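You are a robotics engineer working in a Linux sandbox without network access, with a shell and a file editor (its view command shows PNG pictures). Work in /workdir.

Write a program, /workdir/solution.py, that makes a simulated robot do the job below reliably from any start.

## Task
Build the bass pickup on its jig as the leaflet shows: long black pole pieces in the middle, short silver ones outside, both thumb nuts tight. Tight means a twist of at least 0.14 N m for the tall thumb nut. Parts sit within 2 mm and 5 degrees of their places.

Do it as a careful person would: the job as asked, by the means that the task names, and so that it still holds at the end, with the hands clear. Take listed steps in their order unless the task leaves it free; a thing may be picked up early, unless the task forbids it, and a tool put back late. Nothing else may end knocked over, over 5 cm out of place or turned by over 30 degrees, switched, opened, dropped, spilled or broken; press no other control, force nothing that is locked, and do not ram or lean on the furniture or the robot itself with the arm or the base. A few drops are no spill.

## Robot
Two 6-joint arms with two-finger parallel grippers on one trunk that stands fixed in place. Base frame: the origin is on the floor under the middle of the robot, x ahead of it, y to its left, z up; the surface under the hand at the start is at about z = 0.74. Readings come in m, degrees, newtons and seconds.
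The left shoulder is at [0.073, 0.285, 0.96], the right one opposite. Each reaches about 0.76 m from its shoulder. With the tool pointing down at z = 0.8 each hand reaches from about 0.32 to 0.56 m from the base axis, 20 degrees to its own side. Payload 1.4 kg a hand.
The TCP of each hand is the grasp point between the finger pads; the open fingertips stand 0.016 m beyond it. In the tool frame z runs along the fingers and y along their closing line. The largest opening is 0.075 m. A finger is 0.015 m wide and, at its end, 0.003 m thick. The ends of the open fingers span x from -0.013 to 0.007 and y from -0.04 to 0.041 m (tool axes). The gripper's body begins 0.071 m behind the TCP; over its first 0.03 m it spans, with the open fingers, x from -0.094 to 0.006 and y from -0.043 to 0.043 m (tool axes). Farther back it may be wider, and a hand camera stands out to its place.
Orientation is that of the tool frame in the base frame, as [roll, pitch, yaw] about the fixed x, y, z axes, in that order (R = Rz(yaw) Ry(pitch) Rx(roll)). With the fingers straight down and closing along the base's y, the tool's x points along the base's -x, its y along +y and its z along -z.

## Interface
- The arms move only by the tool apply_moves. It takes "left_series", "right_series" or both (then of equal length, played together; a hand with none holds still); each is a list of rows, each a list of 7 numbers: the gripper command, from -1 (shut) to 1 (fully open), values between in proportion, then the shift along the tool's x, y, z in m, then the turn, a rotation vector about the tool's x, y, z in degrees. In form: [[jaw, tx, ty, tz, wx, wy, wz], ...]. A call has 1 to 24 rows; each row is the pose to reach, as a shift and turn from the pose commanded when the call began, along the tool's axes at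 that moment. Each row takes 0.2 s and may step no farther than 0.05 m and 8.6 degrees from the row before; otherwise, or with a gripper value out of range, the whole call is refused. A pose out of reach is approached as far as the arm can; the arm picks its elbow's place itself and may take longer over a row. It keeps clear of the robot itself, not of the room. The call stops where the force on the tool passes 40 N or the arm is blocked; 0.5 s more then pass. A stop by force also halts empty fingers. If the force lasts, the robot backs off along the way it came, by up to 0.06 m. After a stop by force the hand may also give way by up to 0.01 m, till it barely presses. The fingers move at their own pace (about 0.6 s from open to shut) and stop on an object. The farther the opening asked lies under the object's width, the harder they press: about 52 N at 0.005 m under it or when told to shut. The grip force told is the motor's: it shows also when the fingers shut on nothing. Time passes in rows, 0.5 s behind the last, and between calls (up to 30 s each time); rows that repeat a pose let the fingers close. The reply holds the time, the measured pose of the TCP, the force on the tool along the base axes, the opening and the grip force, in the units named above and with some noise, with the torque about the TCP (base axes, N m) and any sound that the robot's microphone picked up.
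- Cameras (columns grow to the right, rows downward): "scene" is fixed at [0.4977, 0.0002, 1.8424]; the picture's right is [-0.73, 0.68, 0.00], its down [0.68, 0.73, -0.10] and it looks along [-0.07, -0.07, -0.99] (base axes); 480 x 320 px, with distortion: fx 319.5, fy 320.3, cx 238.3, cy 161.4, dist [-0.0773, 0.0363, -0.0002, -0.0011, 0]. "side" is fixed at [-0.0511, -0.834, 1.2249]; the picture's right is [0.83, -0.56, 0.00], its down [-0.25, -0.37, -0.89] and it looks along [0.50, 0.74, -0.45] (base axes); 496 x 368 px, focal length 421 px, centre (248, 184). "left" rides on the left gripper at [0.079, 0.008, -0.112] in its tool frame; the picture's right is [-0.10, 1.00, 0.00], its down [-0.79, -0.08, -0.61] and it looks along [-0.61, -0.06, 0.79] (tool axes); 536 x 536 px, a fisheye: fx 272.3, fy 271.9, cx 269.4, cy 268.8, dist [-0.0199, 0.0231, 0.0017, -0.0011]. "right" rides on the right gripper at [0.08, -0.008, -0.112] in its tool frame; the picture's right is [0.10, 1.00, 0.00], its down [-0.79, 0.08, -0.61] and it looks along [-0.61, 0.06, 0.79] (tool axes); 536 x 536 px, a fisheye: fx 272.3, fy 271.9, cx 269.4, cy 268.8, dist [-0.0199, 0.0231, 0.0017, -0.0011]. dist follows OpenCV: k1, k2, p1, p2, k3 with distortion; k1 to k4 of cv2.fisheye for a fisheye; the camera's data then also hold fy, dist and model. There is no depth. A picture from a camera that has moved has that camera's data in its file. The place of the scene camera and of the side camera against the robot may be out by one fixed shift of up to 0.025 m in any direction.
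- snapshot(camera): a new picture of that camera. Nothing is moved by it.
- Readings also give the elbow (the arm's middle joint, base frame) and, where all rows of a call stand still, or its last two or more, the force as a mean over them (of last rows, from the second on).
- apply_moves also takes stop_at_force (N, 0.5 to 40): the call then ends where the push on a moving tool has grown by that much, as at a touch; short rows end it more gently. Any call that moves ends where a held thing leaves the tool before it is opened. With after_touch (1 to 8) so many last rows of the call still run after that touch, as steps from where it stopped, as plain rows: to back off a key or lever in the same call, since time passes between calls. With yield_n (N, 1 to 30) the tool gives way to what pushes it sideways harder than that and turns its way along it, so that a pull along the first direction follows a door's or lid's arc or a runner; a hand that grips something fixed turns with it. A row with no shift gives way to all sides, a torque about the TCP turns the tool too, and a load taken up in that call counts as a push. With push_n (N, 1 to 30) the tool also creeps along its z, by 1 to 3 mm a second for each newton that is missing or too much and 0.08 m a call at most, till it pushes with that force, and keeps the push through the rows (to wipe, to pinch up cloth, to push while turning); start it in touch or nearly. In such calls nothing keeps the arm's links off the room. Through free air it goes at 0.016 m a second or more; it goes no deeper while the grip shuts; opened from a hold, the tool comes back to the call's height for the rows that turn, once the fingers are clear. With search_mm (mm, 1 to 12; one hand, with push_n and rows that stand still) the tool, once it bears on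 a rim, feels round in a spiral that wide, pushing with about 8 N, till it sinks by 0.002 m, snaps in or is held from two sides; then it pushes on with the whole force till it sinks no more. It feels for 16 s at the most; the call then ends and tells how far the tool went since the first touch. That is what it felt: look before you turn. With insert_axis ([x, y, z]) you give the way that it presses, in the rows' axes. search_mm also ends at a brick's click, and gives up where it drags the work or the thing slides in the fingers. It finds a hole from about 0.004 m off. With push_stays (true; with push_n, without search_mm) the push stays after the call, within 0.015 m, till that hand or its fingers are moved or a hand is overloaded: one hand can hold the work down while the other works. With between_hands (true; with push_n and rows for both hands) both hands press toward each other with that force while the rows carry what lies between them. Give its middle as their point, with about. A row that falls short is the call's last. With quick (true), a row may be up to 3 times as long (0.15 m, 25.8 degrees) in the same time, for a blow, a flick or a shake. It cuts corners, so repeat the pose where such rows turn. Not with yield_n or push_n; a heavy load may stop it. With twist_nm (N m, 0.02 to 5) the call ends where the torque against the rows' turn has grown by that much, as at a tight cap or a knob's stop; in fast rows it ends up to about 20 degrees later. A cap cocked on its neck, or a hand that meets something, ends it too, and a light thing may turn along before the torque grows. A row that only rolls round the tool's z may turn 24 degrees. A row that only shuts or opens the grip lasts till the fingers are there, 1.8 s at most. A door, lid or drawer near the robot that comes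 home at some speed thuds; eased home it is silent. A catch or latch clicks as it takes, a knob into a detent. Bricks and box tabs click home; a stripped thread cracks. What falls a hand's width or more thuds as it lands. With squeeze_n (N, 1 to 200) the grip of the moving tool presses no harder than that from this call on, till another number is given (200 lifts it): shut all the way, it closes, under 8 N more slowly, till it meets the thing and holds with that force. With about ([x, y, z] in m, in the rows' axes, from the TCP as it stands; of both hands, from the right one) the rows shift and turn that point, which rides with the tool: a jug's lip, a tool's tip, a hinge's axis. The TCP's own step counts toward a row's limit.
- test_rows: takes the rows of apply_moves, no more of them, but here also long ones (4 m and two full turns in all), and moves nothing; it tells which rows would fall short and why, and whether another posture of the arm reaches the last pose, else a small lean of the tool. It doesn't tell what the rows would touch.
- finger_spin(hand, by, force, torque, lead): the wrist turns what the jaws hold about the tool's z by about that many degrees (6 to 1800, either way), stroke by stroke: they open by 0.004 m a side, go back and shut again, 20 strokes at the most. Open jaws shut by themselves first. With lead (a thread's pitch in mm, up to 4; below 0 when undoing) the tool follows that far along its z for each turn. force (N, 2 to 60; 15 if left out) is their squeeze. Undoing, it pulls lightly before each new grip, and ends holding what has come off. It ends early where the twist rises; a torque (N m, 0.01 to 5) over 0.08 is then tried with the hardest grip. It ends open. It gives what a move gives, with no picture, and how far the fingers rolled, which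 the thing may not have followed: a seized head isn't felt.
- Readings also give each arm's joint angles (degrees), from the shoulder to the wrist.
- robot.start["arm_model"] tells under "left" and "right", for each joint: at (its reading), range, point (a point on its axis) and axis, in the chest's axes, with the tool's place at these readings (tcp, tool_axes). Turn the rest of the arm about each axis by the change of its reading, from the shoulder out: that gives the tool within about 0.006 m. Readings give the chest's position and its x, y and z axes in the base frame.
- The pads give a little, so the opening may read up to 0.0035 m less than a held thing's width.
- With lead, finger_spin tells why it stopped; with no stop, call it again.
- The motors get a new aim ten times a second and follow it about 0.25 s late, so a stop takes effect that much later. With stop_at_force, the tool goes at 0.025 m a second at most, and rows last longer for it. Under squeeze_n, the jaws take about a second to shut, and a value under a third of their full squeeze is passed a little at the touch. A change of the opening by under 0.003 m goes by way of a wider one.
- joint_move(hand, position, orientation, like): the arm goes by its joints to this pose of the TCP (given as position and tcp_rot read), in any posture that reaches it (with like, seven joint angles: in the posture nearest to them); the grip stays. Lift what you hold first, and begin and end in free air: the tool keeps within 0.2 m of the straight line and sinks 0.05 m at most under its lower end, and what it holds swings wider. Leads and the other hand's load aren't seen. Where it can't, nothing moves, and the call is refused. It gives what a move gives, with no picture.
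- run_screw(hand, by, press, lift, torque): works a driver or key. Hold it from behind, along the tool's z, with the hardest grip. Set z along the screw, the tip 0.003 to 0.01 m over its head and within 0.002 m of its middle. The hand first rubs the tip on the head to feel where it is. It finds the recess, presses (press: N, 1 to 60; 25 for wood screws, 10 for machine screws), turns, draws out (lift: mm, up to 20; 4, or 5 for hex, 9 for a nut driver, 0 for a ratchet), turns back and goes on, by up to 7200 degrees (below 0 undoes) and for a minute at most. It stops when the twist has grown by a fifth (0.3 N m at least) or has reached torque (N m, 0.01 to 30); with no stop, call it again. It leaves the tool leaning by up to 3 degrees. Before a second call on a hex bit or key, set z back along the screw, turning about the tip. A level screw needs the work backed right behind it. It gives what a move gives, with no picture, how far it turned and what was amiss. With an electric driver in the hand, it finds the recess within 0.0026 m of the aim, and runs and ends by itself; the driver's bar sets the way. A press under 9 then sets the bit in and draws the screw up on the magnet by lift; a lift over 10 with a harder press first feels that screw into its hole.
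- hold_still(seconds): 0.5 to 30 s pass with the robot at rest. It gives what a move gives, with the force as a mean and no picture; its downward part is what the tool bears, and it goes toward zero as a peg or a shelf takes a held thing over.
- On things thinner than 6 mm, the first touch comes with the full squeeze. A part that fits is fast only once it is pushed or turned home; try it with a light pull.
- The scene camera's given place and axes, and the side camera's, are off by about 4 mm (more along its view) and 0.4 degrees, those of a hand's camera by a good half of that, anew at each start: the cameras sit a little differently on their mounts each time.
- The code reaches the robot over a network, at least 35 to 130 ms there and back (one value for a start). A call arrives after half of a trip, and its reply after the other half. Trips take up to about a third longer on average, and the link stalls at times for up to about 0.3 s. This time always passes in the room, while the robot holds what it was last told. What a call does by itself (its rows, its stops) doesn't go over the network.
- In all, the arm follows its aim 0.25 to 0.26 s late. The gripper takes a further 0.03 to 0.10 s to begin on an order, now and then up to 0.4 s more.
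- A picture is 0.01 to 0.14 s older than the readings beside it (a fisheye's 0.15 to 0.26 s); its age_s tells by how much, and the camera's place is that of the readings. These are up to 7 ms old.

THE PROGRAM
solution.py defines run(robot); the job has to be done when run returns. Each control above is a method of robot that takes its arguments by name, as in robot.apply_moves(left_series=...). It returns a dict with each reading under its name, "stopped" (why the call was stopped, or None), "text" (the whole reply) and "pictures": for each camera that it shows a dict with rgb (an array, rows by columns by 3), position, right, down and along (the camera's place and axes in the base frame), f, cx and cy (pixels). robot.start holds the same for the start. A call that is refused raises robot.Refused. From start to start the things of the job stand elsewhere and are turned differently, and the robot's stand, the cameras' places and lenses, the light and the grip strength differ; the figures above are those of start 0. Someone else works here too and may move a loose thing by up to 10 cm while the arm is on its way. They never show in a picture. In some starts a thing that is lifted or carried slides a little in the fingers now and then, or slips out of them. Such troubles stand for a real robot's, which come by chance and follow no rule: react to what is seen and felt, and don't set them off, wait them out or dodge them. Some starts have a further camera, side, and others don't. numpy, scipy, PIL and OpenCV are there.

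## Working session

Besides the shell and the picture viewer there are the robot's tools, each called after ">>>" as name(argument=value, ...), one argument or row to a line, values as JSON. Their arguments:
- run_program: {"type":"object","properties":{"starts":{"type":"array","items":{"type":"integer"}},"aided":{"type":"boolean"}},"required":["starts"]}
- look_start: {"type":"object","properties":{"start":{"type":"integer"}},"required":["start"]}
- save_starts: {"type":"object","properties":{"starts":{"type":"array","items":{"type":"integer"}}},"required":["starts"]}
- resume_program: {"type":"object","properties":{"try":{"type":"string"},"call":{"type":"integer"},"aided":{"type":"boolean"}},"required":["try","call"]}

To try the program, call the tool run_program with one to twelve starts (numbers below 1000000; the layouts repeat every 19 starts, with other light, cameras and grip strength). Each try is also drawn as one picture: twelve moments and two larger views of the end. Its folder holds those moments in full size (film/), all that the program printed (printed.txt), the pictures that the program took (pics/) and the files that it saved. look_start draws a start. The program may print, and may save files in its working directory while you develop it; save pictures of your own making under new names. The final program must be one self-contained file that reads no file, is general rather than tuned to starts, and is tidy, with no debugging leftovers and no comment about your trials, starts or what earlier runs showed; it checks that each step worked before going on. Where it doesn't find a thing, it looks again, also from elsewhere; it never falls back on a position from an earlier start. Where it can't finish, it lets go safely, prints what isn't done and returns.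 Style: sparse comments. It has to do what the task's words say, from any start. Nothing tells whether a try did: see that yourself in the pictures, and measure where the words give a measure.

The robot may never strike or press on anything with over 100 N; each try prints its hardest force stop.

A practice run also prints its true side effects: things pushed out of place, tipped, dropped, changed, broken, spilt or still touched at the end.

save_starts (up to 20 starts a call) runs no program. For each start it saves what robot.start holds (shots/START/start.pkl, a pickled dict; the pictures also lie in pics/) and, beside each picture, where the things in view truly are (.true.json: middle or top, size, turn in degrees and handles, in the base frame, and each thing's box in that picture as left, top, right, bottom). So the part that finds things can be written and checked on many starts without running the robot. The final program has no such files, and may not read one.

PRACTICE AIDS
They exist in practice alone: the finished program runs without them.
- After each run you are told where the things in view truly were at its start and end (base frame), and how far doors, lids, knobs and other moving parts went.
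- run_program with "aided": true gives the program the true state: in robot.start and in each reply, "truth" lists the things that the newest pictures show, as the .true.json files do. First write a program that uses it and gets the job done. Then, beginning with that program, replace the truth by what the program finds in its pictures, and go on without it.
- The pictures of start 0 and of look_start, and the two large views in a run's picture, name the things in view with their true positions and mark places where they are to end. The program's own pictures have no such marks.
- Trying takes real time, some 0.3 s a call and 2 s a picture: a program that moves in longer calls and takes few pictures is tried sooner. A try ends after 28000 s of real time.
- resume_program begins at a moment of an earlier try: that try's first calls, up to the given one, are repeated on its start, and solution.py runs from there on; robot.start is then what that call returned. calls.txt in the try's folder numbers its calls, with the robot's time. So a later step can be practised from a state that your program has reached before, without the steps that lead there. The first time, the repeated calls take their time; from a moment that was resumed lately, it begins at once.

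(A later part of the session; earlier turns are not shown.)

```bash
cd /workdir; cat src/g_find.py src/h_job.py
```

```text
# ---------------------------------------------------------------- finding things

BENCH = (0.17, 0.80, -0.62, 0.68)
BEHIND = (0.62, 0.90, -0.5, 0.5)
GRID = (np.mgrid[:90, :90][::-1].reshape(2, -1).T + 0.5) / 90
SLID = spread(4, 0.2, 0.2, 5)
TIPPED = spread(4, 7, 9, 5)
LEANING = ("plate", "bar", "coil", "shell")

# How many there are, the least quality of a find, and bounds on its brightness and warmth against the table's.
Looks = collections.namedtuple("Looks", "count least bright warm")
ANY = (-9, 9)
LOOKS = {"tray": Looks(1, 0.42, (-1.2, -0.15), (0.08, 9)),
         "rack": Looks(1, 0.42, (-1.2, -0.15), (0.08, 9)),
         "shell": Looks(1, 0.5, (-0.55, 9), (-0.15, 0.55)),
         "plate": Looks(1, 0.46, ANY, ANY),
         "coil": Looks(2, 0.46, (-9, -0.3), (-0.2, 0.4)),
         "spacer": Looks(2, 0.44, (-0.15, 9), (0.0, 0.65)),
         "nut": Looks(2, 0.45, ANY, (0.15, 9)),
         "bar": Looks(1, 0.45, (-0.8, -0.1), (-0.15, 0.1)),
         "long pole": Looks(4, 0.42, (-9, -0.4), (-9, 0.25)),
         "short pole": Looks(4, 0.33, (-0.4, 9), (-9, 0.2))}
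HOLDERS = {"spacer": "tray", "long pole": "rack", "short pole": "rack"}


def level_cov(T, xy, z, tilt, yaw):
    """A spread along the room's axes, for a frame that may lie on its side."""
    A = np.kron(np.eye(2), T[:3, :3].T)
    return A @ spread(xy, z, tilt, yaw) @ A.T


def around(point, radius):
    return point[0] - radius, point[0] + radius, point[1] - radius, point[1] + radius


def clear_part(view):
    """A mask of the picture without the hand."""
    rows, cols = view.rgb.shape[:2]
    uv = GRID * (cols, rows)
    jaws, T = view.screens[0]
    hidden = jaws.blocks(apply(inv(T), view.rays(uv) * 0.3), inv(T)[:3, 3], 2 * MM)
    mask = (view.within(uv, 8) & ~hidden).reshape(90, 90).astype(np.float32)
    return cv2.resize(cv2.erode(mask, np.ones((2, 2))), (cols, rows))


def clearness(view, shape, T):
    """How well the picture shows a shape at T."""
    seen = inv(view.camera().T) @ T
    eye = inv(seen)[:3, 3]
    share = len(Outline(view, shape, seen, view.screens).p) / max(1, len(shape.edges(eye)[0]))
    steep = (view.camera().T[2, 3] - T[2, 3]) / norm(eye)
    return (share > (0.2 if shape.radius > 0.2 else 0.45)) * share * steep * (0.25 / max(norm(eye), 0.2)) ** 2


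class Finder:
    """Looks for things in a set of pictures."""

    def __init__(self, world, views):
        self.world, self.views, self.doubts = world, views, []
        self.masks = [clear_part(view) for view in views]
        for thing in world.things:
            self.explain(thing)

    def explain(self, thing):
        """The edges of a known thing count for no other."""
        for view, mask in zip(self.views, self.masks):
            T = inv(view.camera().T) @ thing.T
            if thing.kind == "leaflet":
                rays = apply(inv(T), view.rays(GRID * mask.shape[::-1]) * 0.8)
                clear = ~thing.shape.blocks(rays, inv(T)[:3, 3], 6 * MM)
                mask *= cv2.resize(clear.reshape(90, 90).astype(np.float32), mask.shape[::-1]) ** 2
            for u, v in view.lens(apply(T, Outline(view, thing.shape, T).p)):
                cv2.circle(mask, (int(u + 0.5), int(v + 0.5)), 2, 0, -1)

    def weights(self, shape, T):
        return np.array([clearness(view, shape, T) for view in self.views])

    def settle(self, kind, pose, cov):
        """Adds a thing near the pose and fits it to the best pictures. Gives it and its mean quality."""
        thing = self.world.add(kind, pose, cov)
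        weights = self.weights(thing.shape, thing.T)
        order = [k for k in np.argsort(-weights)[:4] if weights[k] > max(0.05, 0.15 * weights.max())]
        quality = [self.world.observe(self.views[k], thing) for k in order]
        return thing, np.dot(quality, weights[order]) / (weights[order].sum() + 0.05)

    def rate(self, kind, pose, cov):
        with self.world.supposing():
            thing, quality = self.settle(kind, pose, cov)
            taken = any(overlap(thing, other) for other in self.world.things if other is not thing)
            quality *= 0.85 ** sum(kind == k and norm(thing.centre - p) < 0.008 for k, p in self.world.refuted)
            rests = apply(thing.T, thing.shape.rims[:, :3])[:, 2].min() > TABLE - 0.005 and abs(
                tilt_of(thing.T) - tilt_of(pose.T)) < 32
            return quality * (not taken and rests and self.coloured(thing)), kind, pose, cov

    def coloured(self, thing):
        return all(low < value < high for value, (low, high) in zip(self.colour(thing), LOOKS[thing.kind][2:]))

    def colour(self, thing):
        """The brightness of its top against the table's, and how much warmer it is."""
        slab = max(thing.shape.slabs, key=lambda s: s.half.prod() * (s.z1 + 0.01))
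        xy = slab.at + slab.half * np.array(list(itertools.product((-0.5, -0.2, 0.2, 0.5), repeat=2)))
        points = apply(thing.T, np.c_[xy, np.full(len(xy), slab.z1)]) if tilt_of(thing.T) < 45 else apply(
            thing.T, np.c_[xy / 2, np.linspace(0.2, 0.8, len(xy)) * slab.z1])
        a = np.linspace(0, 2 * np.pi, 40)
        ring = np.vstack([np.c_[thing.centre[:2] + (thing.shape.radius + r) * np.c_[np.cos(a), np.sin(a)], 0 * a + TABLE]
                          for r in (0.02, 0.05, 0.09)])
        found, weights = [], self.weights(thing.shape, thing.T)
        for k in np.argsort(-weights)[:3]:
            view = self.views[k]
            own, table = (view.lens(apply(inv(view.camera().T), p))[None] for p in (points, ring))
            own, table = np.median(view.sample(own)[0], 0), view.sample(table)[0][view.sample(table, self.masks[k])[0] > 0.5]
            if weights[k] > 0.05 and len(table) > 9:
                table = table[np.argsort(np.ptp(table, axis=1) / (table.mean(1) + 1) - table.mean(1) / 500)[:len(table) // 2]]
                ratio = np.log((own.clip(0) + 8) / (np.median(table, 0) + 8))
                found.append((ratio.mean(), ratio[0] - ratio[2]))
        return np.median(found, 0) if found else np.zeros(2)

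    def accept(self, options):
        quality, kind, *best = max(options, key=lambda option: option[0], default=(0, "nut"))
        if quality > LOOKS[kind].least:
            thing, _ = self.settle(kind, *best)
            self.explain(thing)
            for holder in self.world.all(HOLDERS.get(kind)):
                if holder.shape.slabs[0].distance(apply(inv(holder.T), thing.centre)[:2], holes=False) < 0:
                    thing.put(thing.pose, 0.0, holder)
            trace("  found", thing, quality, *self.colour(thing))
            return thing

    def missing(self, kind):
        return LOOKS[kind].count - len(self.world.all(kind))

    def search(self, kind, box):
        options, least = [], LOOKS[kind].least
        for template in TEMPLATES[kind]:
            for _, T in template.spots(self.views, self.masks, box, self.missing(kind) + 3):
                options.append(self.rate(kind, known(T), level_cov(T, 3, 0.2, 0.2, 3)))
                if kind in LEANING and options[-1][0] < 0.6:
                    leaning = self.rate(kind, known(raised(T, 7)), spread(6, 7, 12, 5))
                    options[-1] = leaning if leaning[0] > options[-1][0] + 0.06 else options[-1]
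                if sum(option[0] > least + 0.12 for option in options) >= self.missing(kind):
                    break
        while self.missing(kind) and self.accept(options):
            options = [self.rate(*option[1:]) if option[0] > least else option for option in options if self.missing(kind)]
        self.doubts += [(quality, kind, pose.T[:3, 3]) for quality, kind, pose, _ in options if quality > 0.2]

    def brighter(self, T, inside, outside):
        """How surely the points inside are whiter than those outside."""
        total = count = 0
        for view, mask in zip(self.views, self.masks):
            uv = view.lens(apply(inv(view.camera().T) @ T, np.stack([inside, outside])))
            weight = (view.sample(uv, mask, cv2.INTER_LINEAR) * view.within(uv)).prod(0)
            white = np.log(view.sample(uv, how=cv2.INTER_LINEAR).min(-1) + 8)
            total, count = total + np.tanh((white[0] - white[1]) / 0.15) @ weight, count + weight.sum()
        return total / (count + 10)

    def search_leaflet(self):
        """Its foot gives a line, and its white margins the place along that."""
        ends = [np.array([(end * x, y, 0) for y in range(-130, 131, 10)]) * MM for end in (1, -1) for x in (205, 216)]
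        options = []
        for _, T in TEMPLATES["leaflet"][0].spots(self.views, self.masks, BEHIND, 3):
            with self.world.supposing():
                T = self.settle("leaflet", known(T), level_cov(T, 20, 1, 1, 3))[0].T
            options += [T @ place(x) for x in range(-200, 201, 5)]
        T = max(options, key=lambda T: self.brighter(T, *ends[:2]) + self.brighter(T, *ends[2:]))
        self.explain(self.world.add("leaflet", known(T), spread(3, 3, 1, 1)))

    def search_holders(self):
        for rack, hole in itertools.product(self.world.all("rack"), RACK_HOLES):
            self.accept([self.rate(kind, rack.pose @ place(*hole, 5), spread(0.5, 0.2, 1, 0.1))
                         for kind in ("long pole", "short pole") if self.missing(kind)])
        for tray, x in itertools.product(self.world.all("tray"), (32.5, -32.5)):
            if self.missing("spacer"):
                self.accept([self.rate("spacer", tray.pose @ place(x, 63.6, 14), spread(1.5, 0.3, 0.5, 2))])

    def search_all(self, box=BENCH):
        for kind in LOOKS:
            if kind in ("spacer", "long pole", "short pole"):
                self.search_holders()
            if self.missing(kind):
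                self.search(kind, box)


def overlap(a, b):
    """Whether the first thing lies where the second is."""
    high = a.shape.high
    p = apply(inv(b.T) @ a.T, np.array([(x, 0, z) for x in (-0.6, 0, 0.6) for z in (0.3, 0.7)]) * high)
    holes = b.kind == "rack"
    inside = [(s.distance(p[:, :2], holes) < 0) & (p[:, 2] > s.z0) & (p[:, 2] < s.z1) for s in b.shape.slabs]
    return np.any(inside, 0).mean() > 0.4


# ---------------------------------------------------------------- getting about and looking

# Where the left hand's camera looks at first: the spot (None for the jig), yaw, pitch and distance.
TOUR = [(None, -85, 0, 0.24), (None, 25, 0, 0.25), ((0.64, 0.22), 0, 15, 0.30), ((0.55, 0.5), 30, 0, 0.31),
        ((0.30, 0.36), 20, -20, 0.32), ((0.29, 0.1), -50, -20, 0.31)]
JIG_AREA = (0.33, 0.67, -0.22, 0.27)
SWEEP = [np.array([x, y * sign, TABLE]) for x, sign in ((0.29, 1), (0.47, -1), (0.65, 1)) for y in np.arange(-0.51, 0.52, 0.17)]


class Failure(Exception):
    """The job can't be finished."""


def bearing(arm, point):
    d = point - shoulder(arm.side)
    return np.arctan2(d[1], d[0]) / DEG


class Bench:
    def __init__(self, robot):
        self.robot, self.world = robot, World()
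        self.arms = [Arm(robot, self.world, name) for name in SIDE]
        self.jig, self.doubts, self.emptied = None, [], []

    def over(self, arm, T, height=TRAVEL):
        """A frame above T that the arm reaches, clear of the leaflet."""
        T = shifted(T, UP * max(0, height - T[2, 3]))
        inward = unit((shoulder(arm.side) - T[:3, 3]) * [1, 1, 0])
        nearer = (shifted(T, inward * step) for step in np.arange(0, 0.12, 0.005))
        return next((U for U in nearer if arm.margin(U) > 1 and self.before_leaflet(U)), T)

    def before_leaflet(self, T):
        return all(leaflet.shape.clearance(apply(inv(leaflet.T) @ T, OPEN_HAND)).min() > 0.025
                   for leaflet in self.world.all("leaflet"))

    def travel(self, arm, T, opening=None):
        """Up, across and down to T, once the other hand is out of the way."""
        for other in self.arms:
            if other is not arm and norm(other.T[:3, 3] - self.rest(other)[:3, 3]) > 0.05:
                self.park(other)
        self.cross(arm, T, opening)

    def cross(self, arm, T, opening=None):
        def high(U):
            hanging = apply(U @ arm.held.local, arm.held.shape.rims[::20, :3]) if arm.held else np.zeros((0, 3))
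            lowest = np.vstack([apply(U, OPEN_HAND), hanging])[:, 2].min()
            return self.over(arm, U, max(TRAVEL, U[2, 3] + TABLE + 0.08 - lowest))

        start, end = high(arm.T), high(T)
        between = [arm.base @ forward(arm.side, q)[0] for q in np.linspace(arm.ideal(start), arm.ideal(end), 8)[1:-1]]
        arm.go(start, *map(high, between), end, T, opening=opening)

    def rest(self, arm):
        return frame((0.2, -0.5 * arm.side, 0.95), downward(-50 * arm.side))

    def park(self, arm):
        self.cross(arm, self.rest(arm))

    def aimed(self, arm, point, yaw, pitch, distance, off=0.4):
        """The tool's frame that has the point in the free part of its camera's picture."""
        R = downward(yaw, pitch)
        return frame(point - R @ (arm.mount.local[:3, 3] + distance * np.array([-np.sin(off), 0, np.cos(off)])), R)

    def view_from(self, arm, spot, yaw, pitch, distance):
        for lean in range(pitch, 60, 3):
            T = self.aimed(arm, np.array([*spot[:2], TABLE]), yaw, lean, distance)
            if arm.margin(T) > 6:
                self.travel(arm, T)
                break
        return arm.view()

    def views_of(self, point, distance, count=2):
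        """The steepest pictures of the point that the hands can take, each from another side."""
        options, views, rays = [], [], []
        for arm, swing, pitch, off, more in itertools.product(
                self.arms, range(-100, 101, 25), range(-20, 61, 10), (0.1, 0.35), (0, 0.04, 0.1)):
            T = self.aimed(arm, point, bearing(arm, point) + swing, pitch, distance + more, off)
            if T[2, 3] > TRAVEL - 0.02 and arm.margin(T) > 6:
                ray = unit(apply(T, arm.mount.local[:3, 3]) - point)
                options.append((2 * (1 - ray[2]) + 5 * more, ray, arm, T))
        for _ in range(count):
            options.sort(key=lambda o: o[0] + sum(2 * max(0, 0.45 - norm(o[1] - ray)) for ray in rays)
                         + np.abs(o[2].ideal(o[3]) - o[2].q).max() / 600)
            for _, ray, arm, T in itertools.islice((o for o in options if self.before_leaflet(o[3])), 1):
                self.travel(arm, T, opening=0.075)
                views.append(self.world.keep(self.with_jig(arm.view())))
                rays.append(ray)
        return views

    def with_jig(self, view):
        if clearness(view, self.jig.shape, self.jig.T) > 0.12:
            self.world.observe(view, self.jig, least=0.45)
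        return view

    def find_jig(self, arm):
        for yaw, distance in ((25, 0.36), (60, 0.33), (0, 0.33)):
            view = self.view_from(arm, (0.47, -0.05 * arm.side), yaw * arm.side, 0, distance)
            for _, T in TEMPLATES["jig"][0].spots([view], [clear_part(view)], JIG_AREA, 2, 1.5):
                jig = self.jig or self.world.add("jig", known(T), spread(40, 0.3, 0.05, 8))
                if self.world.observe(view, jig, least=0.45, guess=inv(view.camera().T) @ T) > 0.45:
                    self.jig = jig
                    return view
                if not self.jig:
                    self.world.forget(jig)
        raise Failure("the jig is not to be seen")

    def survey(self):
        for arm in self.arms:
            arm.find_mount(arm.view(self.robot.start["pictures"][arm.name]))
        for arm in self.arms[::-1]:
            self.park(arm)
            if not arm.mounted:
                arm.find_mount(arm.view())
        views = []
        for arm in self.arms:
            views.append(self.world.keep(self.find_jig(arm)))
            for spot, yaw, pitch, distance in TOUR:
                spot = np.array(spot) * [1, -arm.side] if spot else self.jig.centre
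                views.append(self.world.keep(self.with_jig(self.view_from(arm, spot, -yaw * arm.side, pitch, distance))))
        finder = Finder(self.world, views)
        finder.search_leaflet()
        finder.search_all()
        self.doubts = sorted(finder.doubts, key=lambda doubt: -doubt[0])
        for kind in LOOKS:
            for point in self.likely(kind)[:2]:
                if finder.missing(kind):
                    self.search_at(point, kind)

    def likely(self, kind):
        """Places where a part that is missing may be."""
        holders = [holder.centre for holder in self.world.all(HOLDERS.get(kind))]
        return holders + [point for _, doubted, point in self.doubts if doubted == kind]

    def search_at(self, point, kind):
        self.doubts = [doubt for doubt in self.doubts if doubt[1] != kind or norm(doubt[2] - point) > 0.05]
        before = list(self.world.things)
        finder = Finder(self.world, self.views_of(np.array([*point[:2], TABLE + 0.01]), 0.22))
        finder.search_all(around(point, 0.135))
        for thing in self.world.things:
            thing.fresh = thing.fresh or thing not in before

    def loose(self, kind):
        return [thing for thing in self.world.all(kind) if not thing.seat]

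    def find(self, kind):
        """The loose parts of a kind; looks until there is one."""
        lost = [point for quality, doubted, point in self.doubts if doubted == kind and quality >= 1]
        places = lost + self.emptied[:1] * (not lost) + self.likely(kind)[:5]
        start = places[0] if places else self.jig.centre
        for point in places + sorted(SWEEP, key=lambda p: norm(p - start)):
            if self.loose(kind):
                break
            self.search_at(point, kind)
        if not self.loose(kind):
            raise Failure("no " + kind + " is to be found")
        return self.loose(kind)

    def lose(self, thing, point):
        """The thing is not where it was thought to be, but may be near the point."""
        self.doubts = [(1.0, t.kind, point) for t in self.world.things if thing in (t, t.parent)] + self.doubts
        self.world.forget(thing)
```

```bash
cd /workdir; cat src/i_job.py dev/aid.py dev/x4.py
```

```text
# ---------------------------------------------------------------- the job

# Where a part sits on the plate (the plate and the nuts on the jig). Then heights over that, in mm: where it first meets
# its guides, under which it may be let go, and to which it is lowered. Then how well it is aimed, in mm and degrees.
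Seat = collections.namedtuple("Seat", "kind T entry free low aim twist")
SEATS = ([Seat("plate", place(z=JIG_TOP), STUD_TOP - JIG_TOP, 5, 0, 0.55, 0.3)]
         + [Seat("spacer", place(x, 0, PLATE_TOP, 90), PIN_TOP - PLATE_TOP, 5, 0, 0.5, 1) for x in (39.5, -39.5)]
         + [Seat("bar", place(z=PLATE_TOP), 4.5, 1.8, 0, 0.45, 0.6)]
         + [Seat("coil", place(0, y, 7.6), PIN_TOP - 7.6, 4, 0, 0.55, 0.5) for y in (-16, 16)]
         + [Seat("long pole", place(*p, PLATE_TOP), 18.6, 11, 4.5, 0.6, 9) for p in INNER]
         + [Seat("short pole", place(*p, PLATE_TOP), 18.6, 12, 6.5, 0.6, 9) for p in OUTER]
         + [Seat("shell", place(z=PLATE_TOP), 17.5, 3.5, 0, 0.6, 0.35)]
         + [Seat("nut", place(*p, JIG_TOP + 5.6), STUD_TOP - JIG_TOP - 5.6, 7.8, 5.5, 0.6, 9) for p in STUDS])
SHOULDER_JOINT = np.eye(6)[1]
THREAD = 0.8
TIGHT = 0.22


class Job(Bench):

    # ---- taking and laying down

    def look_at(self, arm, thing):
        """A picture of a loose part and of what stands near it. Gives how well the part was seen."""
        view = arm.view()
        for mark in self.world.all("jig", "tray", "rack"):
            if norm(mark.centre - thing.centre) < 0.14:
                quality = self.world.observe(view, mark, *[SLID] * (mark is not self.jig))
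                if mark is thing.parent and quality < 0.25 and not thing.fresh:
                    self.lose(mark, mark.centre)
                    raise Mishap("the " + mark.kind + " is not where it was")
        slacks = [] if thing.parent and thing.kind in ROUND else [level_cov(thing.T, 4, 0.2, 0.2, 5)]
        return self.world.observe(view, thing, *slacks, *[TIPPED] * (thing.kind in LEANING), least=0.3, gain=0.1)

    def pick(self, thing, grip):
        arm, hold = grip.arm, grip.hold
        thing.put(thing.pose @ grip.like, 0.0, thing.parent)

        def tool(height):
            return raised(off_table(thing.T @ hold.G)[0], height)

        planned = thing.T
        self.travel(arm, self.over(arm, tool(55), 0), opening=0.075)
        if self.look_at(arm, thing) < 0.3 and not thing.fresh:
            self.lose(thing, thing.centre)
            raise Mishap("the " + thing.kind + " is not where it was")
        if (np.abs(untwist(inv(planned) @ thing.T)) > 8 * UNITS).any():
            raise Mishap("the " + thing.kind + " has moved")
        arm.line(tool(max(12, (thing.shape.high[2] / MM - hold.style.tip) + 8)), opening=min(grip.opening + 0.012, 0.075))
        self.look_at(arm, thing)
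        arm.line(tool(3), speed=0.25, opening=grip.opening)
        self.look_at(arm, thing)
        fine = 1.3 if grip.opening - hold.style.width * MM > 0.008 and thing.kind not in ROUND else 0.8
        arm.settle(tool(0), (fine, fine, 0.8, 0.8, 0.8, 1.0))
        self.look_at(arm, thing)
        self.emptied.append(thing.centre)
        holder, thing.fresh = thing.parent, False
        arm.play([arm.sent] * 5, 0.0)
        trace("width", arm.width * 1e3, untwist(inv(arm.T) @ tool(0)) / UNITS)
        if not self.fits(arm, hold):
            arm.grip(grip.opening)
            arm.line(raised(arm.T, 35), speed=0.3)
            self.world.refuted.append((thing.kind, thing.centre))
            self.lose(thing, thing.centre)
            raise Mishap("the fingers missed the " + thing.kind)
        self.attach(arm, thing, hold)
        arm.line(raised(arm.T, 30), speed=0.2)
        if holder:
            holder.loosen(spread(1.5, 0, 0, 1.5))
        self.check_held(arm, arm.view())

    @staticmethod
    def fits(arm, hold):
        return max(hold.style.width - 4.5, 0.7) < arm.width / MM < hold.style.width + 3

    def attach(self, arm, thing, hold):
        """The closing fingers have drawn the part to their middle."""
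        thing.put(thing.pose, 0.0, arm)
        arm.held, arm.hold = thing, hold
        pinch = hold.G @ frame(hold.pad)
        A = adjoint(pinch)
        thing.loosen(A @ sigmas(0.4, 2, 0.3, 2, 1, 0.1 if thing.kind in ROUND else 2) @ A.T)
        self.world.assume(arm.pose.inv() @ thing.pose @ pinch, frame(hold.pad), sigmas(99, 0.25, 99, 0.5, 99, 0.5))

    def check_held(self, arm, view):
        """Follows the part if it has slid down between the pads or swung about them."""
        thing = arm.held
        if not self.fits(arm, arm.hold):
            raise Mishap("the " + thing.kind + " has left the fingers")
        A = adjoint(inv(thing.local) @ frame(arm.hold.pad))
        slips = sigmas(0.7, 0.1, 0.7, 0.3, 5, 0.3)
        down = arm.T[2, :3] * [1, 0, 1] * 2.5 * MM
        slips[:3, :3] += np.outer(down, down)
        return self.world.observe(view, thing, A @ slips @ A.T, A @ slips @ A.T * 6, least=0.3, gain=0.12)

    def release(self, arm, opening):
        thing = arm.held
        arm.grip(opening)
        thing.put(thing.pose, spread(0.5, 0.5, 0.5, 0.5))
        arm.held = None
        arm.line(raised(arm.T, 30), speed=0.3)
        return thing

    def lay_down(self, grip, T):
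        arm, thing = grip.arm, grip.arm.held
        self.travel(arm, raised(T, 30) @ inv(thing.local))
        self.check_held(arm, self.with_jig(arm.view()))
        arm.line(raised(T, 5) @ inv(thing.local), speed=0.3)
        arm.settle(raised(T, 3) @ inv(thing.local), (3, 3, 2, 1.2, 1.2, 4))
        arm.line(raised(T, -3) @ inv(thing.local), speed=0.15)
        self.release(arm, grip.opening)
        thing.put(known(levelled(thing.T, TABLE)), spread(2.5, 0.2, 0.2, 2))
        self.look_at(arm, thing)

    # ---- setting a part in its seat

    def base(self, seat):
        return self.jig if seat.kind in ("plate", "nut") else self.world.all("plate")[0]

    def look_at_seat(self, arm, seat):
        view = arm.view()
        self.world.observe(view, self.jig)
        kinds = {"bar": "spacer", "coil": "spacer", "nut": "shell"}.get(seat.kind, "coil")
        for thing in self.world.all(kinds, "plate" if seat.kind != "nut" else None):
            if thing.seat:
                self.world.observe(view, thing)
        if arm.held:
            self.check_held(arm, view)
        return view

    def offset(self, arm, seat, goal):
        """The held part's pose against its seat in the seat's axes, and how each joint changes that."""
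        part = arm.held
        D = inv(self.base(seat).T @ goal) @ part.T
        return untwist(D) / UNITS, np.kron(np.eye(2), D[:3, :3]) @ adjoint(inv(part.local)) @ arm.J / UNITS[:, None]

    def aim(self, arm, seat, goal):
        """Nudges the part over its seat, to where lowering the shoulder alone will bring it onto its guides."""
        tolerance = np.array([seat.aim, seat.aim, 1.6, 1.2, 0.9, seat.twist])
        for attempt in range(10):
            self.look_at_seat(arm, seat)
            x, J = self.offset(arm, seat, goal)
            x[2] -= seat.entry
            onto = np.eye(6) - np.outer(J[:, 1], np.eye(6)[2]) / J[2, 1]
            onto[2] = np.eye(6)[2]
            miss = (np.eye(6)[2] * 3.2 - onto @ x) / tolerance
            trace("aim", x, miss)
            if (np.abs(miss) < 1 + np.array([0.1, 0.1, 0.15, 0.2, 0.2, 0.1]) * attempt).all():
                break
            arm.nudge(arm.best_nudge(miss, onto @ J / tolerance[:, None]))

    def tap(self, arm, seat, goal):
        """Lowers the shoulder. Tells whether the part went onto its guides."""
        x, J = self.offset(arm, seat, goal)
        start = arm.q + SHOULDER_JOINT * arm.friction[0, 1]
        down = start + SHOULDER_JOINT * (x[2] - seat.entry + 4) / -J[2, 1]
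        arm.play([*np.linspace(start, down, 4)[1:], down, down])
        if self.offset(arm, seat, goal)[0][2] > seat.entry - 2.2:
            arm.play([down + SHOULDER_JOINT * 0.5] * 3)
        return self.sunk(arm, seat, goal, seat.entry - 1.8)

    def sunk(self, arm, seat, goal, height):
        self.look_at_seat(arm, seat)
        x = self.offset(arm, seat, goal)[0]
        trace("sunk", x, x[2] - height)
        return x[2] + np.abs(x[4]) * DEG * arm.held.shape.high[0] / MM * 0.5 < height

    def insert(self, arm, seat, goal):
        def tool(height):
            return raised(self.base(seat).T @ goal, height) @ inv(arm.held.local)

        self.travel(arm, tool(seat.entry + 22))
        for attempt in range(3):
            self.look_at_seat(arm, seat)
            arm.line(tool(seat.entry + 6), speed=0.25)
            self.aim(arm, seat, goal)
            if not self.tap(arm, seat, goal):
                arm.feel()
                if not self.sunk(arm, seat, goal, seat.entry - 1.8):
                    arm.line(raised(arm.T, 15), speed=0.2)
                    continue
            for deeper in (1.5, 4, 4):
                arm.line(tool(seat.low - deeper), speed=0.12)
                if self.sunk(arm, seat, goal, seat.free):
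                    return
                if deeper > 2:
                    arm.feel()
            arm.line(tool(seat.entry + 15), speed=0.15)
        raise Mishap("the " + seat.kind + " does not go into its seat")

    def sits(self, thing, seat, goal, views):
        """Whether the pictures show the part in its seat rather than near it."""
        base, qualities = self.base(seat), []
        for cov in (spread(0.3, 0.15, 0.2, min(seat.twist, 0.8)), spread(2.5, 4, 4, 3)):
            with self.world.supposing():
                thing.put(base.pose @ goal, cov, base)
                qualities.append(np.mean([self.world.observe(view, thing, least=0.2) for view in views]))
                x = untwist(inv(base.T @ goal) @ thing.T) / UNITS
        trace("sits", thing.kind, np.array(qualities), x)
        return qualities[0] > max(0.27, qualities[1] - 0.1)

    def confirm(self, arm, thing, seat, goal):
        base = self.base(seat)
        views = [self.look_at_seat(arm, seat)]
        if not self.sits(thing, seat, goal, views):
            views = self.views_of(apply(base.T @ goal, thing.shape.middle), 0.17)
            if not self.sits(thing, seat, goal, views):
                thing.put(base.pose @ goal, spread(3, 5, 6, 4))
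                quality = np.mean([self.world.observe(view, thing, spread(8, 8, 15, 15), least=0.3) for view in views])
                thing.fresh = True
                if quality < 0.35:
                    self.lose(thing, thing.centre)
                raise Mishap("the " + seat.kind + " is not in its seat")
        thing.put(base.pose @ goal, spread(0.3, 0.1, 0.1, min(seat.twist, 0.8)), base)
        self.world.observe(views[-1], thing)
        thing.seat = seat

    # ---- the nuts

    def stroke_range(self, arm, seat, hold, now):
        """The yaws about now between which the hand can turn the nut."""
        yaws = now + np.arange(-150, 151, 7.5)
        tools = np.array([[raised(self.jig.T @ seat.T @ place(yaw=yaw), h) @ hold.G for yaw in yaws] for h in (0, 8)])
        margin = arm.margin(tools).min(0)
        low = high = len(yaws) // 2
        while high - low < 18:
            ahead, behind = margin[low - 1], margin[high + 1]
            if max(ahead, behind) < 3:
                break
            low, high = (low - 1, high) if ahead > behind else (low, high + 1)
        return yaws[low], yaws[high]

    def wind(self, arm, tool, start, end, step=7.5):
        """Turns the held nut clockwise. Tells whether the twist has risen to that of a tight nut."""
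        rows = np.array([arm.angles(tool(yaw, -2)) for yaw in np.linspace(start, end, int((start - end) / step) + 2)])
        rate = np.gradient(rows, axis=0)
        rows += 0.6 * arm.drag(np.sign(rate) * (np.abs(rate) > 0.02 * step))
        stopped = arm.send([*rows[1:], rows[-1]], 0.0, twist_nm=TIGHT)
        trace("wind", stopped, "lag", rows[-1] - arm.q, arm.reply[arm.name + "_moment"], arm.width * 1e3)
        return stopped is not None and "left the tool" not in stopped

    def screw(self, arm, nut, seat, goal):
        hold, height = arm.hold, [seat.entry - 3]

        def tool(yaw, above=0.0):
            return raised(self.jig.T @ seat.T @ place(yaw=yaw), height[0] + above) @ hold.G

        def heading():
            return low + wrap(yaw_of(inv(self.jig.T @ seat.T) @ arm.T @ inv(hold.G)) - low - 60) + 60

        low, high = self.stroke_range(arm, seat, hold, yaw_of(inv(seat.T) @ goal))
        trace("strokes", low, high)
        stops = 0
        for stroke in range(60):
            start = heading()
            stops = stops + 1 if self.wind(arm, tool, start, low, 3 if stops else 7.5) else 0
            height[0] = max(0.0, height[0] - THREAD * (start - heading()) / 360)
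            trace("turned", start - heading(), height[0])
            arm.play([arm.angles(tool(heading(), 1))] * 4, 0.036)
            arm.held = None
            arm.go(*[tool(yaw, 1) for yaw in np.linspace(heading(), high, 10)[1:]])
            if stroke % 3 == 0 or stops:
                nut.put(self.jig.pose @ seat.T @ place(z=height[0]), spread(0.3, 1.5 if stroke else 2.5, 0.7, 0.1), self.jig)
                quality = self.world.observe(self.look_at_seat(arm, seat), nut)
                seen = (inv(seat.T) @ nut.local)[2, 3] / MM
                height[0] += 0.6 * (seen - height[0])
                trace("nut", quality, seen)
                if quality < 0.25 and stroke == 0:
                    break
            if stops >= 2 and height[0] < 2:
                self.probe(arm, tool, high)
                arm.line(raised(arm.T, 35), speed=0.3)
                nut.seat = seat
                return
            arm.settle(tool(high, 0.5), (1.5, 1.5, 1.2, 3, 3, 9), 2)
            arm.play([arm.sent] * 4, 0.0)
        arm.line(raised(arm.T, 35), speed=0.3)
        self.lose(nut, nut.centre)
        raise Mishap("the nut does not go down its stud")

    def probe(self, *a):
        pass

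    # ---- the whole

    def choose(self, seat):
        """A part for the seat and a way for it, with the place where it is laid down if it needs a new grip."""
        goal, options = raised(self.base(seat).T @ seat.T, seat.low), []
        planners = [(thing, Planner(self.world, self.arms, thing)) for thing in self.find(seat.kind)]
        for thing, planner in planners:
            way = planner.direct(thing.T, goal)
            if way:
                options.append((way.cost, thing, way, None))
        for thing, planner in planners:
            staged = min([option[0] for option in options] + [9]) > 4.5 and planner.staged(thing.T, goal)
            if staged:
                options.append((staged[0] + 2.5, thing, *staged[1:]))
        if not options:
            self.lose(planners[0][0], planners[0][0].centre)
            raise Mishap("no " + seat.kind + " can be taken")
        return min(options, key=lambda option: option[0])[1:]

    def advance(self, seat):
        """Brings a part into the seat, or to a better place for that."""
        thing, way, via = self.choose(seat)
        trace("way", thing, way.take, way.put, via is not None and (via[:2, 3], yaw_of(via)))
        self.pick(thing, way.take)
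        if via is not None:
            return self.lay_down(way.put, via @ way.put.like)
        arm, goal = way.put.arm, seat.T @ way.put.like
        self.insert(arm, seat, goal)
        if seat.kind == "nut":
            return self.screw(arm, thing, seat, goal)
        self.release(arm, way.put.opening)
        self.confirm(arm, thing, seat, goal)

    def recover(self):
        """Leaves both hands empty and above the things."""
        for arm in self.arms:
            if arm.held and not self.fits(arm, arm.hold):
                self.lose(arm.held, arm.T[:3, 3])
                arm.held = None
            if arm.T[2, 3] < TRAVEL - 0.02:
                arm.line(raised(arm.T, 30), speed=0.3)
            if arm.held:
                planner = Planner(self.world, [arm], arm.held)
                places, cost = planner.free_places()
                grip = Grip(0, arm, arm.hold, None, min(arm.width + 0.012, 0.075))
                places = (places[:, None] @ planner.likes).reshape(-1, 4, 4)
                cost = np.repeat(cost, len(planner.likes)) + effort(arm, places @ arm.hold.G)
                self.lay_down(grip, places[np.argmin(cost + 3 * np.linalg.norm(places[:, :3, 3] - arm.T[:3, 3], axis=1))])

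    def fill(self, seat):
        for attempt in range(12):
            try:
                self.recover()
                self.advance(seat)
            except Mishap as mishap:
                print("trying again:", mishap)
                trace("MISHAP", mishap)
            if any(thing.seat is seat for thing in self.world.things):
                return
        raise Failure("the " + seat.kind + " could not be put in")


# ================================================================ development harness
import os, pickle, time, io, traceback
np.set_printoptions(precision=2, suppress=True, linewidth=170)
CALLS = [0]; T0 = time.time(); LAST = {}; NPIC = [0]; RECORD = [False]; QUIET = [False]; LIMIT = [5, 3600]
def trace(*a):
    with open('dbg.txt', 'a') as f:
        print('%4d' % CALLS[0], *[round(float(x), 2) if isinstance(x, float) else x for x in a], file=f)
Arm.__repr__ = lambda s: s.name
Grip.__repr__ = lambda g: '<%s w%.0f@%d p%.0f y%.0f o%.0f c%.1f>' % (g.arm.name, g.hold.style.width, g.hold.style.at[0], np.arcsin(-g.hold.G[2, 0]) / DEG, yaw_of(g.like), g.opening * 1e3, g.cost)
Thing.__repr__ = lambda t: '%s(%.0f,%.0f,%.1f,%.0f,%.1f)' % (t.kind, *(t.T[:2, 3] * 1e3), (t.T[2, 3] - TABLE) * 1e3, yaw_of(t.T), tilt_of(t.T))
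class Spy:
    def __init__(s, robot): s.r = robot; s.start = robot.start; s.Refused = robot.Refused
    def __getattr__(s, name):
        if name.startswith('__'): raise AttributeError(name)
        f = getattr(s.r, name)
        def call(**k):
            if time.time() - T0 > LIMIT[1]: raise SystemError('too long')
            r = f(**k); CALLS[0] += 1
            if RECORD[0]: os.makedirs('rec', exist_ok=True); pickle.dump((name, r), open('rec/%04d.pkl' % CALLS[0], 'wb'))
            if name == 'snapshot':
                flush(); LAST['truth'] = r.get('truth'); LAST['cam'] = k['camera']; LAST['call'] = CALLS[0]
            else:
                LAST['reply'] = r
                ex = [l for l in r['text'].split('\n') if not l.startswith(('left_', 'right_', 'chest', 'time_s', 'left joints', 'right joints'))]
                if ex or r['stopped']: trace('  !', name, r['stopped'], ex)
            return r
        return call
DRAW = []
def flush():
    if not DRAW: return
    os.makedirs('ov', exist_ok=True)
    view = DRAW[0][0]
    pickle.dump(([(kind, view.lens(apply(m.pose, m.outline.p)).astype(np.float32), getattr(m.outline, 'weight', np.zeros(len(m.outline.p))).astype(np.float16), m.quality) for _, kind, m in DRAW],
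                 cv2.imencode('.jpg', view.rgb.astype(np.uint8), [1, 95])[1]), open('ov/%04d.pkl' % LAST.get('call', 0), 'wb'))
    trace('   see', LAST.get('call'), LAST.get('cam')[0], ' '.join(LAST.pop('notes', [])))
    DRAW.clear()
_match, _observe = World.match, World.observe
def match(s, view, thing, *a, **k):
    r = _match(s, view, thing, *a, **k); LAST.setdefault('m', []).append(r); return r
def observe(s, view, thing, *a, **k):
    LAST['m'] = []; q = _observe(s, view, thing, *a, **k)
    if LAST['m'] and not QUIET[0]:
        i = int(np.argmin([abs(m[2].quality - q) for m in LAST['m']])); seen, _, m = LAST['m'][i]
        d = untwist(inv(seen.T) @ m.pose) / UNITS
        DRAW.append((view, thing.kind, m)); LAST.setdefault('notes', []).append('%s%s:%.2f(%.1f,%.1f)' % (thing.kind.replace(' ', ''), '*' * i, q, norm(d[:3]), norm(d[3:])))
    return q
World.match, World.observe = match, observe
_trace = trace
def trace(*a):
    if DRAW and a[0] != '   see': flush()
    _trace(*a)
    if a[0] == 'MISHAP':
        LIMIT[0] -= 1
        if LIMIT[0] < 0: raise SystemError('too many mishaps')
class Pick(pickle.Pickler):
    def persistent_id(s, o):
        if isinstance(o, Spy): return ('robot',)
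        if isinstance(o, type) and globals().get(o.__name__) is o: return ('g', o.__name__)
        if isinstance(o, Shape): return ('shape', [k for k, v in SHAPES.items() if v is o][0])
        if isinstance(o, Seat): return ('seat', [i for i, x in enumerate(SEATS) if x is o][0])
        if isinstance(o, View): return ('none',)
def checkpoint(*state):
    os.makedirs('ck', exist_ok=True)
    for a in state[0].arms: a.reply = {k: v for k, v in a.reply.items() if k not in ('pictures', 'truth', 'arm_model')}
    with open('ck/%04d.pkl' % CALLS[0], 'wb') as f: Pick(f).dump(state)
    trace('checkpoint')
def restore(robot, run, call):
    class U(pickle.Unpickler):
        def persistent_load(s, p): return {'robot': lambda: robot, 'g': lambda: globals()[p[1]], 'shape': lambda: SHAPES[p[1]], 'seat': lambda: SEATS[p[1]], 'none': lambda: None}[p[0]]()
    CALLS[0] = call
    return U(open('/workdir/runs/%s/ck/%04d.pkl' % (run, call), 'rb')).load()
KINDS = {'pickup base plate': 'plate', 'ferrite bar': 'bar', 'maple spacer': 'spacer', 'pickup coil': 'coil', 'short pole piece': 'short pole', 'long pole piece': 'long pole',
         'pickup shell': 'shell', 'tall thumb nut': 'nut', 'pickup parts board': 'tray', 'pole piece rack': 'rack'}
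_search_at = Bench.search_at
def search_at(s, point, kind):
    q = QUIET[0]; trace('search_at', point, kind); QUIET[0] = True; _search_at(s, point, kind); QUIET[0] = q
Bench.search_at = search_at
def start_number(): return int(os.getcwd().split('start')[-1].split('_')[0])
def keep_layout(job):
    if 'fake' not in os.getcwd(): pickle.dump([(t.kind, t.T) for t in job.world.things], open('layout.pkl', 'wb'))
def guarded(f):
    def run(robot):
        try: f(Spy(robot))
        except Exception: trace(traceback.format_exc()); print(traceback.format_exc()[-600:])
        flush(); trace('cpu', time.process_time(), 'real', time.time() - T0)
    return run
def probe(job, arm, tool, high):
    if start_number() % 2: return
    arm.settle(tool(high, 0.5), (1.5, 1.5, 1.2, 3, 3, 9), 2); arm.play([arm.sent] * 4, 0.0); y0 = yaw_of(arm.T)
    for a in range(2, 31, 2):
        q = arm.angles(tool(high - a, 0)); r = arm.send([q] * 3)
        trace('probe', a, wrap(y0 - yaw_of(arm.T)), q - arm.q, arm.reply[arm.name + '_moment'], arm.width * 1e3)
        if r: break
    arm.play([arm.q] * 4, 0.036)
Job.probe = probe
@guarded
def run(robot):
    job = Job(robot); QUIET[0] = True
    job.survey(); QUIET[0] = False; trace('surveyed', job.world.things); keep_layout(job)
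    for i, seat in enumerate(SEATS):
        checkpoint(job, i); job.fill(seat); trace('DONE', i, seat.kind)
    for arm in job.arms: job.park(arm)
```

```bash
cd /workdir/runs/015_start6; grep -n "DONE\|MISHAP\|way\|width\|sits\|sunk" dbg.txt | cut -c1-200; cat ../../dev/ov.py
```

```text
23:  34 way plate(336,253,0.1,141,0.1) <left w34@39 p10 y180 o48 c0.0> <left w34@39 p10 y180 o40 c0.0> False
28:  44 width 33.7 [ 0.96  1.02  0.49 -0.35 -0.2  -0.29]
46:  64 sunk [-1.14 -0.47 10.37 -0.25  0.06  0.13] -2.63
48:  66 sunk [-0.52  0.27  1.4   0.11 -0.1   0.06] -3.6
50:  69 sits plate [0.66 0.69] [-0.65 -0.81  0.86 -0.1  -0.51 -0.03]
52:  69 DONE 0 plate
54:  70 way spacer(457,266,13.8,96,0.3) <left w8@0 p10 y180 o22 c0.0> <left w8@0 p10 y0 o13 c0.5> False
59:  79 width 6.5 [-1.89 -1.25  0.84  0.37 -0.19  0.37]
69:  92 sunk [-0.51 -0.   11.53  0.11 -0.14 -0.14] -4.07
71:  94 sunk [-0.42 -0.03  0.61 -0.08 -0.47 -0.14] -4.39
73:  97 sits spacer [0.76 0.8 ] [-0.09  0.34  0.76 -0.96 -0.67 -0.22]
75:  97 DONE 1 spacer
77:  98 way spacer(450,330,14.1,96,0.1) <left w8@0 p10 y180 o22 c0.0> <left w8@0 p10 y0 o13 c0.5> False
82: 107 width 7.0 [-1.49 -0.13 -0.13 -0.03 -0.34  0.22]
90: 117 sunk [-0.34  0.02 12.85 -0.17  0.59  0.22] -2.75
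92: 119 sunk [-0.09  0.23  0.72 -0.27  0.05  0.19] -4.28
94: 122 sits spacer [0.75 0.79] [-0.75  0.2   1.44 -1.4  -0.12  0.22]
96: 122 DONE 2 spacer
98: 123 way bar(351,84,-0.2,75,0.1) <left w21@0 p10 y180 o35 c0.0> <left w21@0 p10 y0 o26 c0.4> False
103: 132 width 0.2 [-0.31 -0.01  0.15 -0.08 -0.35  0.02]
104: 134 MISHAP the fingers missed the bar
107: 139 way bar(361,148,-0.1,78,0.0) <left w21@0 p10 y180 o35 c0.0> <left w21@0 p10 y0 o26 c0.4> False
112: 148 width 19.5 [ 0.26 -0.67 -0.17  0.14  0.12 -0.07]
126: 165 sunk [-0.46 -1.59  2.84  0.11  0.38 -0.21] 0.14
129: 167 sunk [-0.17 -0.12 -0.38 -0.61 -1.4  -0.83] -3.08
131: 169 sunk [-0.23 -0.57  0.35 -0.17 -0.43  0.44] -1.45
133: 172 sits bar [0.46 0.69] [ 3.71 -0.65 -3.13  2.24  0.44  0.  ]
136: 176 sits bar [0.54 0.65] [-1.27 -0.63 -0.55 -0.87 -1.24 -0.09]
138: 176 MISHAP the bar is not in its seat
139: 177 MISHAP no bar can be taken
163: 272 way bar(163,-541,3.7,-0,7.9) <right w21@0 p35 y0 o35 c0.4> <right w21@0 p35 y180 o26 c0.9> False
165: 274 MISHAP the bar has moved
166: 275 way bar(161,-542,-4.8,1,11.5) <right w21@22 p15 y180 o35 c0.0> <right w21@22 p15 y180 o35 c0.0> (array([ 0.41, -0.05]), np.float64(90.0))
171: 284 width 0.1 [-5.92 -9.42 -1.01 -0.18  0.42 -0.06]
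172: 286 MISHAP the fingers missed the bar
177: 299 way bar(323,-540,0.0,0,0.1) <right w21@0 p35 y0 o35 c0.6> <right w21@0 p35 y180 o26 c1.0> False
182: 310 width 0.0 [ -4.84  -4.92 -14.42   3.32  -4.63   0.89]
183: 312 MISHAP the fingers missed the bar
189:    self.pick(thing, way.take)
202:    checkpoint(job, i); job.fill(seat); trace('DONE', i, seat.kind)
205:    trace("MISHAP", mishap)
# python3 ov.py RUN call call ... [-z zoom] [-b x0,y0,x1,y1] [-n]
import sys,pickle,glob,cv2,numpy as np
from base import grid,save
a=sys.argv[1:];run=glob.glob('/workdir/runs/'+a.pop(0)+'*')[0];k=2.5;box=None;marks=True;cols=3
while '-z' in a:i=a.index('-z');k=float(a[i+1]);del a[i:i+2]
while '-c' in a:i=a.index('-c');cols=int(a[i+1]);del a[i:i+2]
while '-b' in a:i=a.index('-b');box=list(map(int,a[i+1].split(',')));del a[i:i+2]
if '-n' in a:a.remove('-n');marks=False
import os
if os.path.exists('../v/a.png'): os.remove('../v/a.png')
ims=[]
for c in a:
    c=str(max(n for n in [int(f[-8:-4]) for f in glob.glob(run+'/ov/*.pkl')] if n<=int(c)))
    L,j=pickle.load(open(f'{run}/ov/{int(c):04d}.pkl','rb'));im=cv2.imdecode(j,1)
    x0,y0,x1,y1=box or (165,135,375,315)
    im=cv2.resize((255*(im[y0:y1,x0:x1]/255)**.75).astype(np.uint8),None,fx=k,fy=k,interpolation=cv2.INTER_CUBIC)
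    for kind,p,w,q in L if marks else []:
        for (u,v),ww in zip(p,w): cv2.circle(im,(int(((u-x0+.5)*k-.5)*16),int(((v-y0+.5)*k-.5)*16)),9,(0,255,0) if ww>.3 else (255,0,0),-1,cv2.LINE_AA,4)
    cv2.putText(im,c+' '+' '.join('%s%.2f'%(l[0][:2],l[3]) for l in L),(4,14),0,.45,(255,255,0),1,cv2.LINE_AA);ims.append(im)
save('../v/a.png',grid(ims,min(cols,len(ims))))
```

```bash
cd /workdir/runs/015_start6; sed -n 98,140p dbg.txt | cut -c1-220; cd /workdir/dev; python3 ov.py 015_start6 125 127 131 141 143 147 -z 2.2
```

```text
 123 way bar(351,84,-0.2,75,0.1) <left w21@0 p10 y180 o35 c0.0> <left w21@0 p10 y0 o26 c0.4> False
 127    see left jig:0.78(1.2,0.2) bar:0.46(0.1,0.0)
 129    see left jig:0.78(0.9,0.2) bar:0.02(0.0,0.0)
 131    see left jig:0.76(0.3,0.1) bar:0.02(0.0,0.0)
 132    see left jig:0.76(0.2,0.1) bar:0.02(0.0,0.0)
 132 width 0.2 [-0.31 -0.01  0.15 -0.08 -0.35  0.02]
 134 MISHAP the fingers missed the bar
 135 search_at [0.35 0.08 0.74] bar
 139   found bar(361,148,-0.1,78,0.0) 0.53 -0.21667618 -0.032972336
 139 way bar(361,148,-0.1,78,0.0) <left w21@0 p10 y180 o35 c0.0> <left w21@0 p10 y0 o26 c0.4> False
 143    see left jig:0.70(1.0,0.2) bar**:0.51(5.1,2.7)
 145    see left jig:0.70(1.5,0.2) bar:0.52(2.5,1.8)
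 147    see left jig:0.70(1.3,0.2) bar:0.49(0.2,0.3)
 148    see left jig:0.70(0.3,0.1) bar:0.51(0.1,0.1)
 148 width 19.5 [ 0.26 -0.67 -0.17  0.14  0.12 -0.07]
 152    see left bar:0.54(0.6,0.5)
 154    see left jig:0.67(0.8,0.2) plate:0.54(0.2,0.0) spacer:0.73(0.1,0.1) spacer:0.72(0.0,0.0) bar:0.75(0.1,0.0)
 154    see left jig:0.66(0.1,0.1) plate:0.52(0.2,0.1) spacer:0.73(0.1,0.0) spacer:0.00(0.0,0.0) bar:0.60(0.1,0.1)
 154 aim [ 2.35 -2.3   6.02 -0.15 -0.06 -0.27] [-2.32 10.61 -1.76  0.76 -0.36  0.44]
 156    see left jig:0.67(0.3,0.1) plate:0.54(0.1,0.0) spacer:0.67(0.1,0.0) spacer:0.48(0.0,0.0) bar:0.65(0.1,0.0)
 156 aim [-0.24 -0.23  0.82  0.23  0.82  0.15] [ 0.94  1.28  1.49 -0.11 -0.97 -0.25]
 158    see left jig:0.68(0.9,0.2) plate:0.58(0.1,0.0) spacer:0.72(0.1,0.0) spacer:0.00(0.0,0.0) bar:0.60(0.1,0.0)
 158 aim [ 1.83  1.63  3.86  0.92  0.3  -0.34] [-2.2  -0.1  -0.41 -0.36 -0.61  0.56]
 160    see left jig:0.64(0.4,0.1) plate:0.59(0.2,0.0) spacer:0.72(0.1,0.0) spacer:0.70(0.0,0.0) bar:0.66(0.1,0.0)
 160 aim [-0.14  0.57  2.95  0.68  0.35  0.37] [ 1.73  1.47  0.15 -0.26 -0.6  -0.62]
 162    see left jig:0.67(0.2,0.1) plate:0.56(0.2,0.0) spacer:0.71(0.1,0.0) spacer:0.00(0.0,0.0) bar:0.64(0.1,0.0)
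 162 aim [ 0.85  1.17  2.89  0.78  0.06 -0.17] [-0.49  0.08  0.19 -0.35 -0.26  0.27]
 165    see left jig:0.64(1.0,0.1) plate:0.54(0.2,0.0) spacer:0.63(0.2,0.0) spacer:0.34(0.0,0.0) bar:0.70(0.0,0.0)
 165 sunk [-0.46 -1.59  2.84  0.11  0.38 -0.21] 0.14
 166   ! apply_moves None ['the left tool went since the first touch: [0.0016, 0.0002, -0.0042]']
 167    see left jig:0.57(0.9,0.1) plate:0.52(0.2,0.1) spacer:0.62(0.3,0.0) spacer:0.56(0.1,0.0) bar*:0.70(1.1,1.3)
 167 sunk [-0.17 -0.12 -0.38 -0.61 -1.4  -0.83] -3.08
 169    see left jig:0.64(1.7,0.1) plate:0.56(0.1,0.0) spacer:0.64(0.2,0.0) spacer:0.46(0.1,0.0) bar:0.68(0.4,0.3)
 169 sunk [-0.23 -0.57  0.35 -0.17 -0.43  0.44] -1.45
 172    see left jig:0.68(0.6,0.1) plate:0.55(0.1,0.1) spacer:0.70(0.2,0.0) spacer:0.58(0.0,0.0) bar:0.46(0.5,0.1) bar:0.69(3.9,2.1)
 172 sits bar [0.46 0.69] [ 3.71 -0.65 -3.13  2.24  0.44  0.  ]
 176    see left jig:0.70(0.6,0.2)
 176    see left jig:0.65(0.6,0.1) bar:0.59(0.5,0.0) bar:0.50(0.3,0.0) bar:0.65(1.6,0.1) bar:0.65(1.0,1.5)
 176 sits bar [0.54 0.65] [-1.27 -0.63 -0.55 -0.87 -1.24 -0.09]
 176    see left bar:0.65(1.4,0.7) bar*:0.75(0.9,11.9)
 176 MISHAP the bar is not in its seat
 177 MISHAP no bar can be taken
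 177 search_at [0.45 0.12 0.76] bar
```

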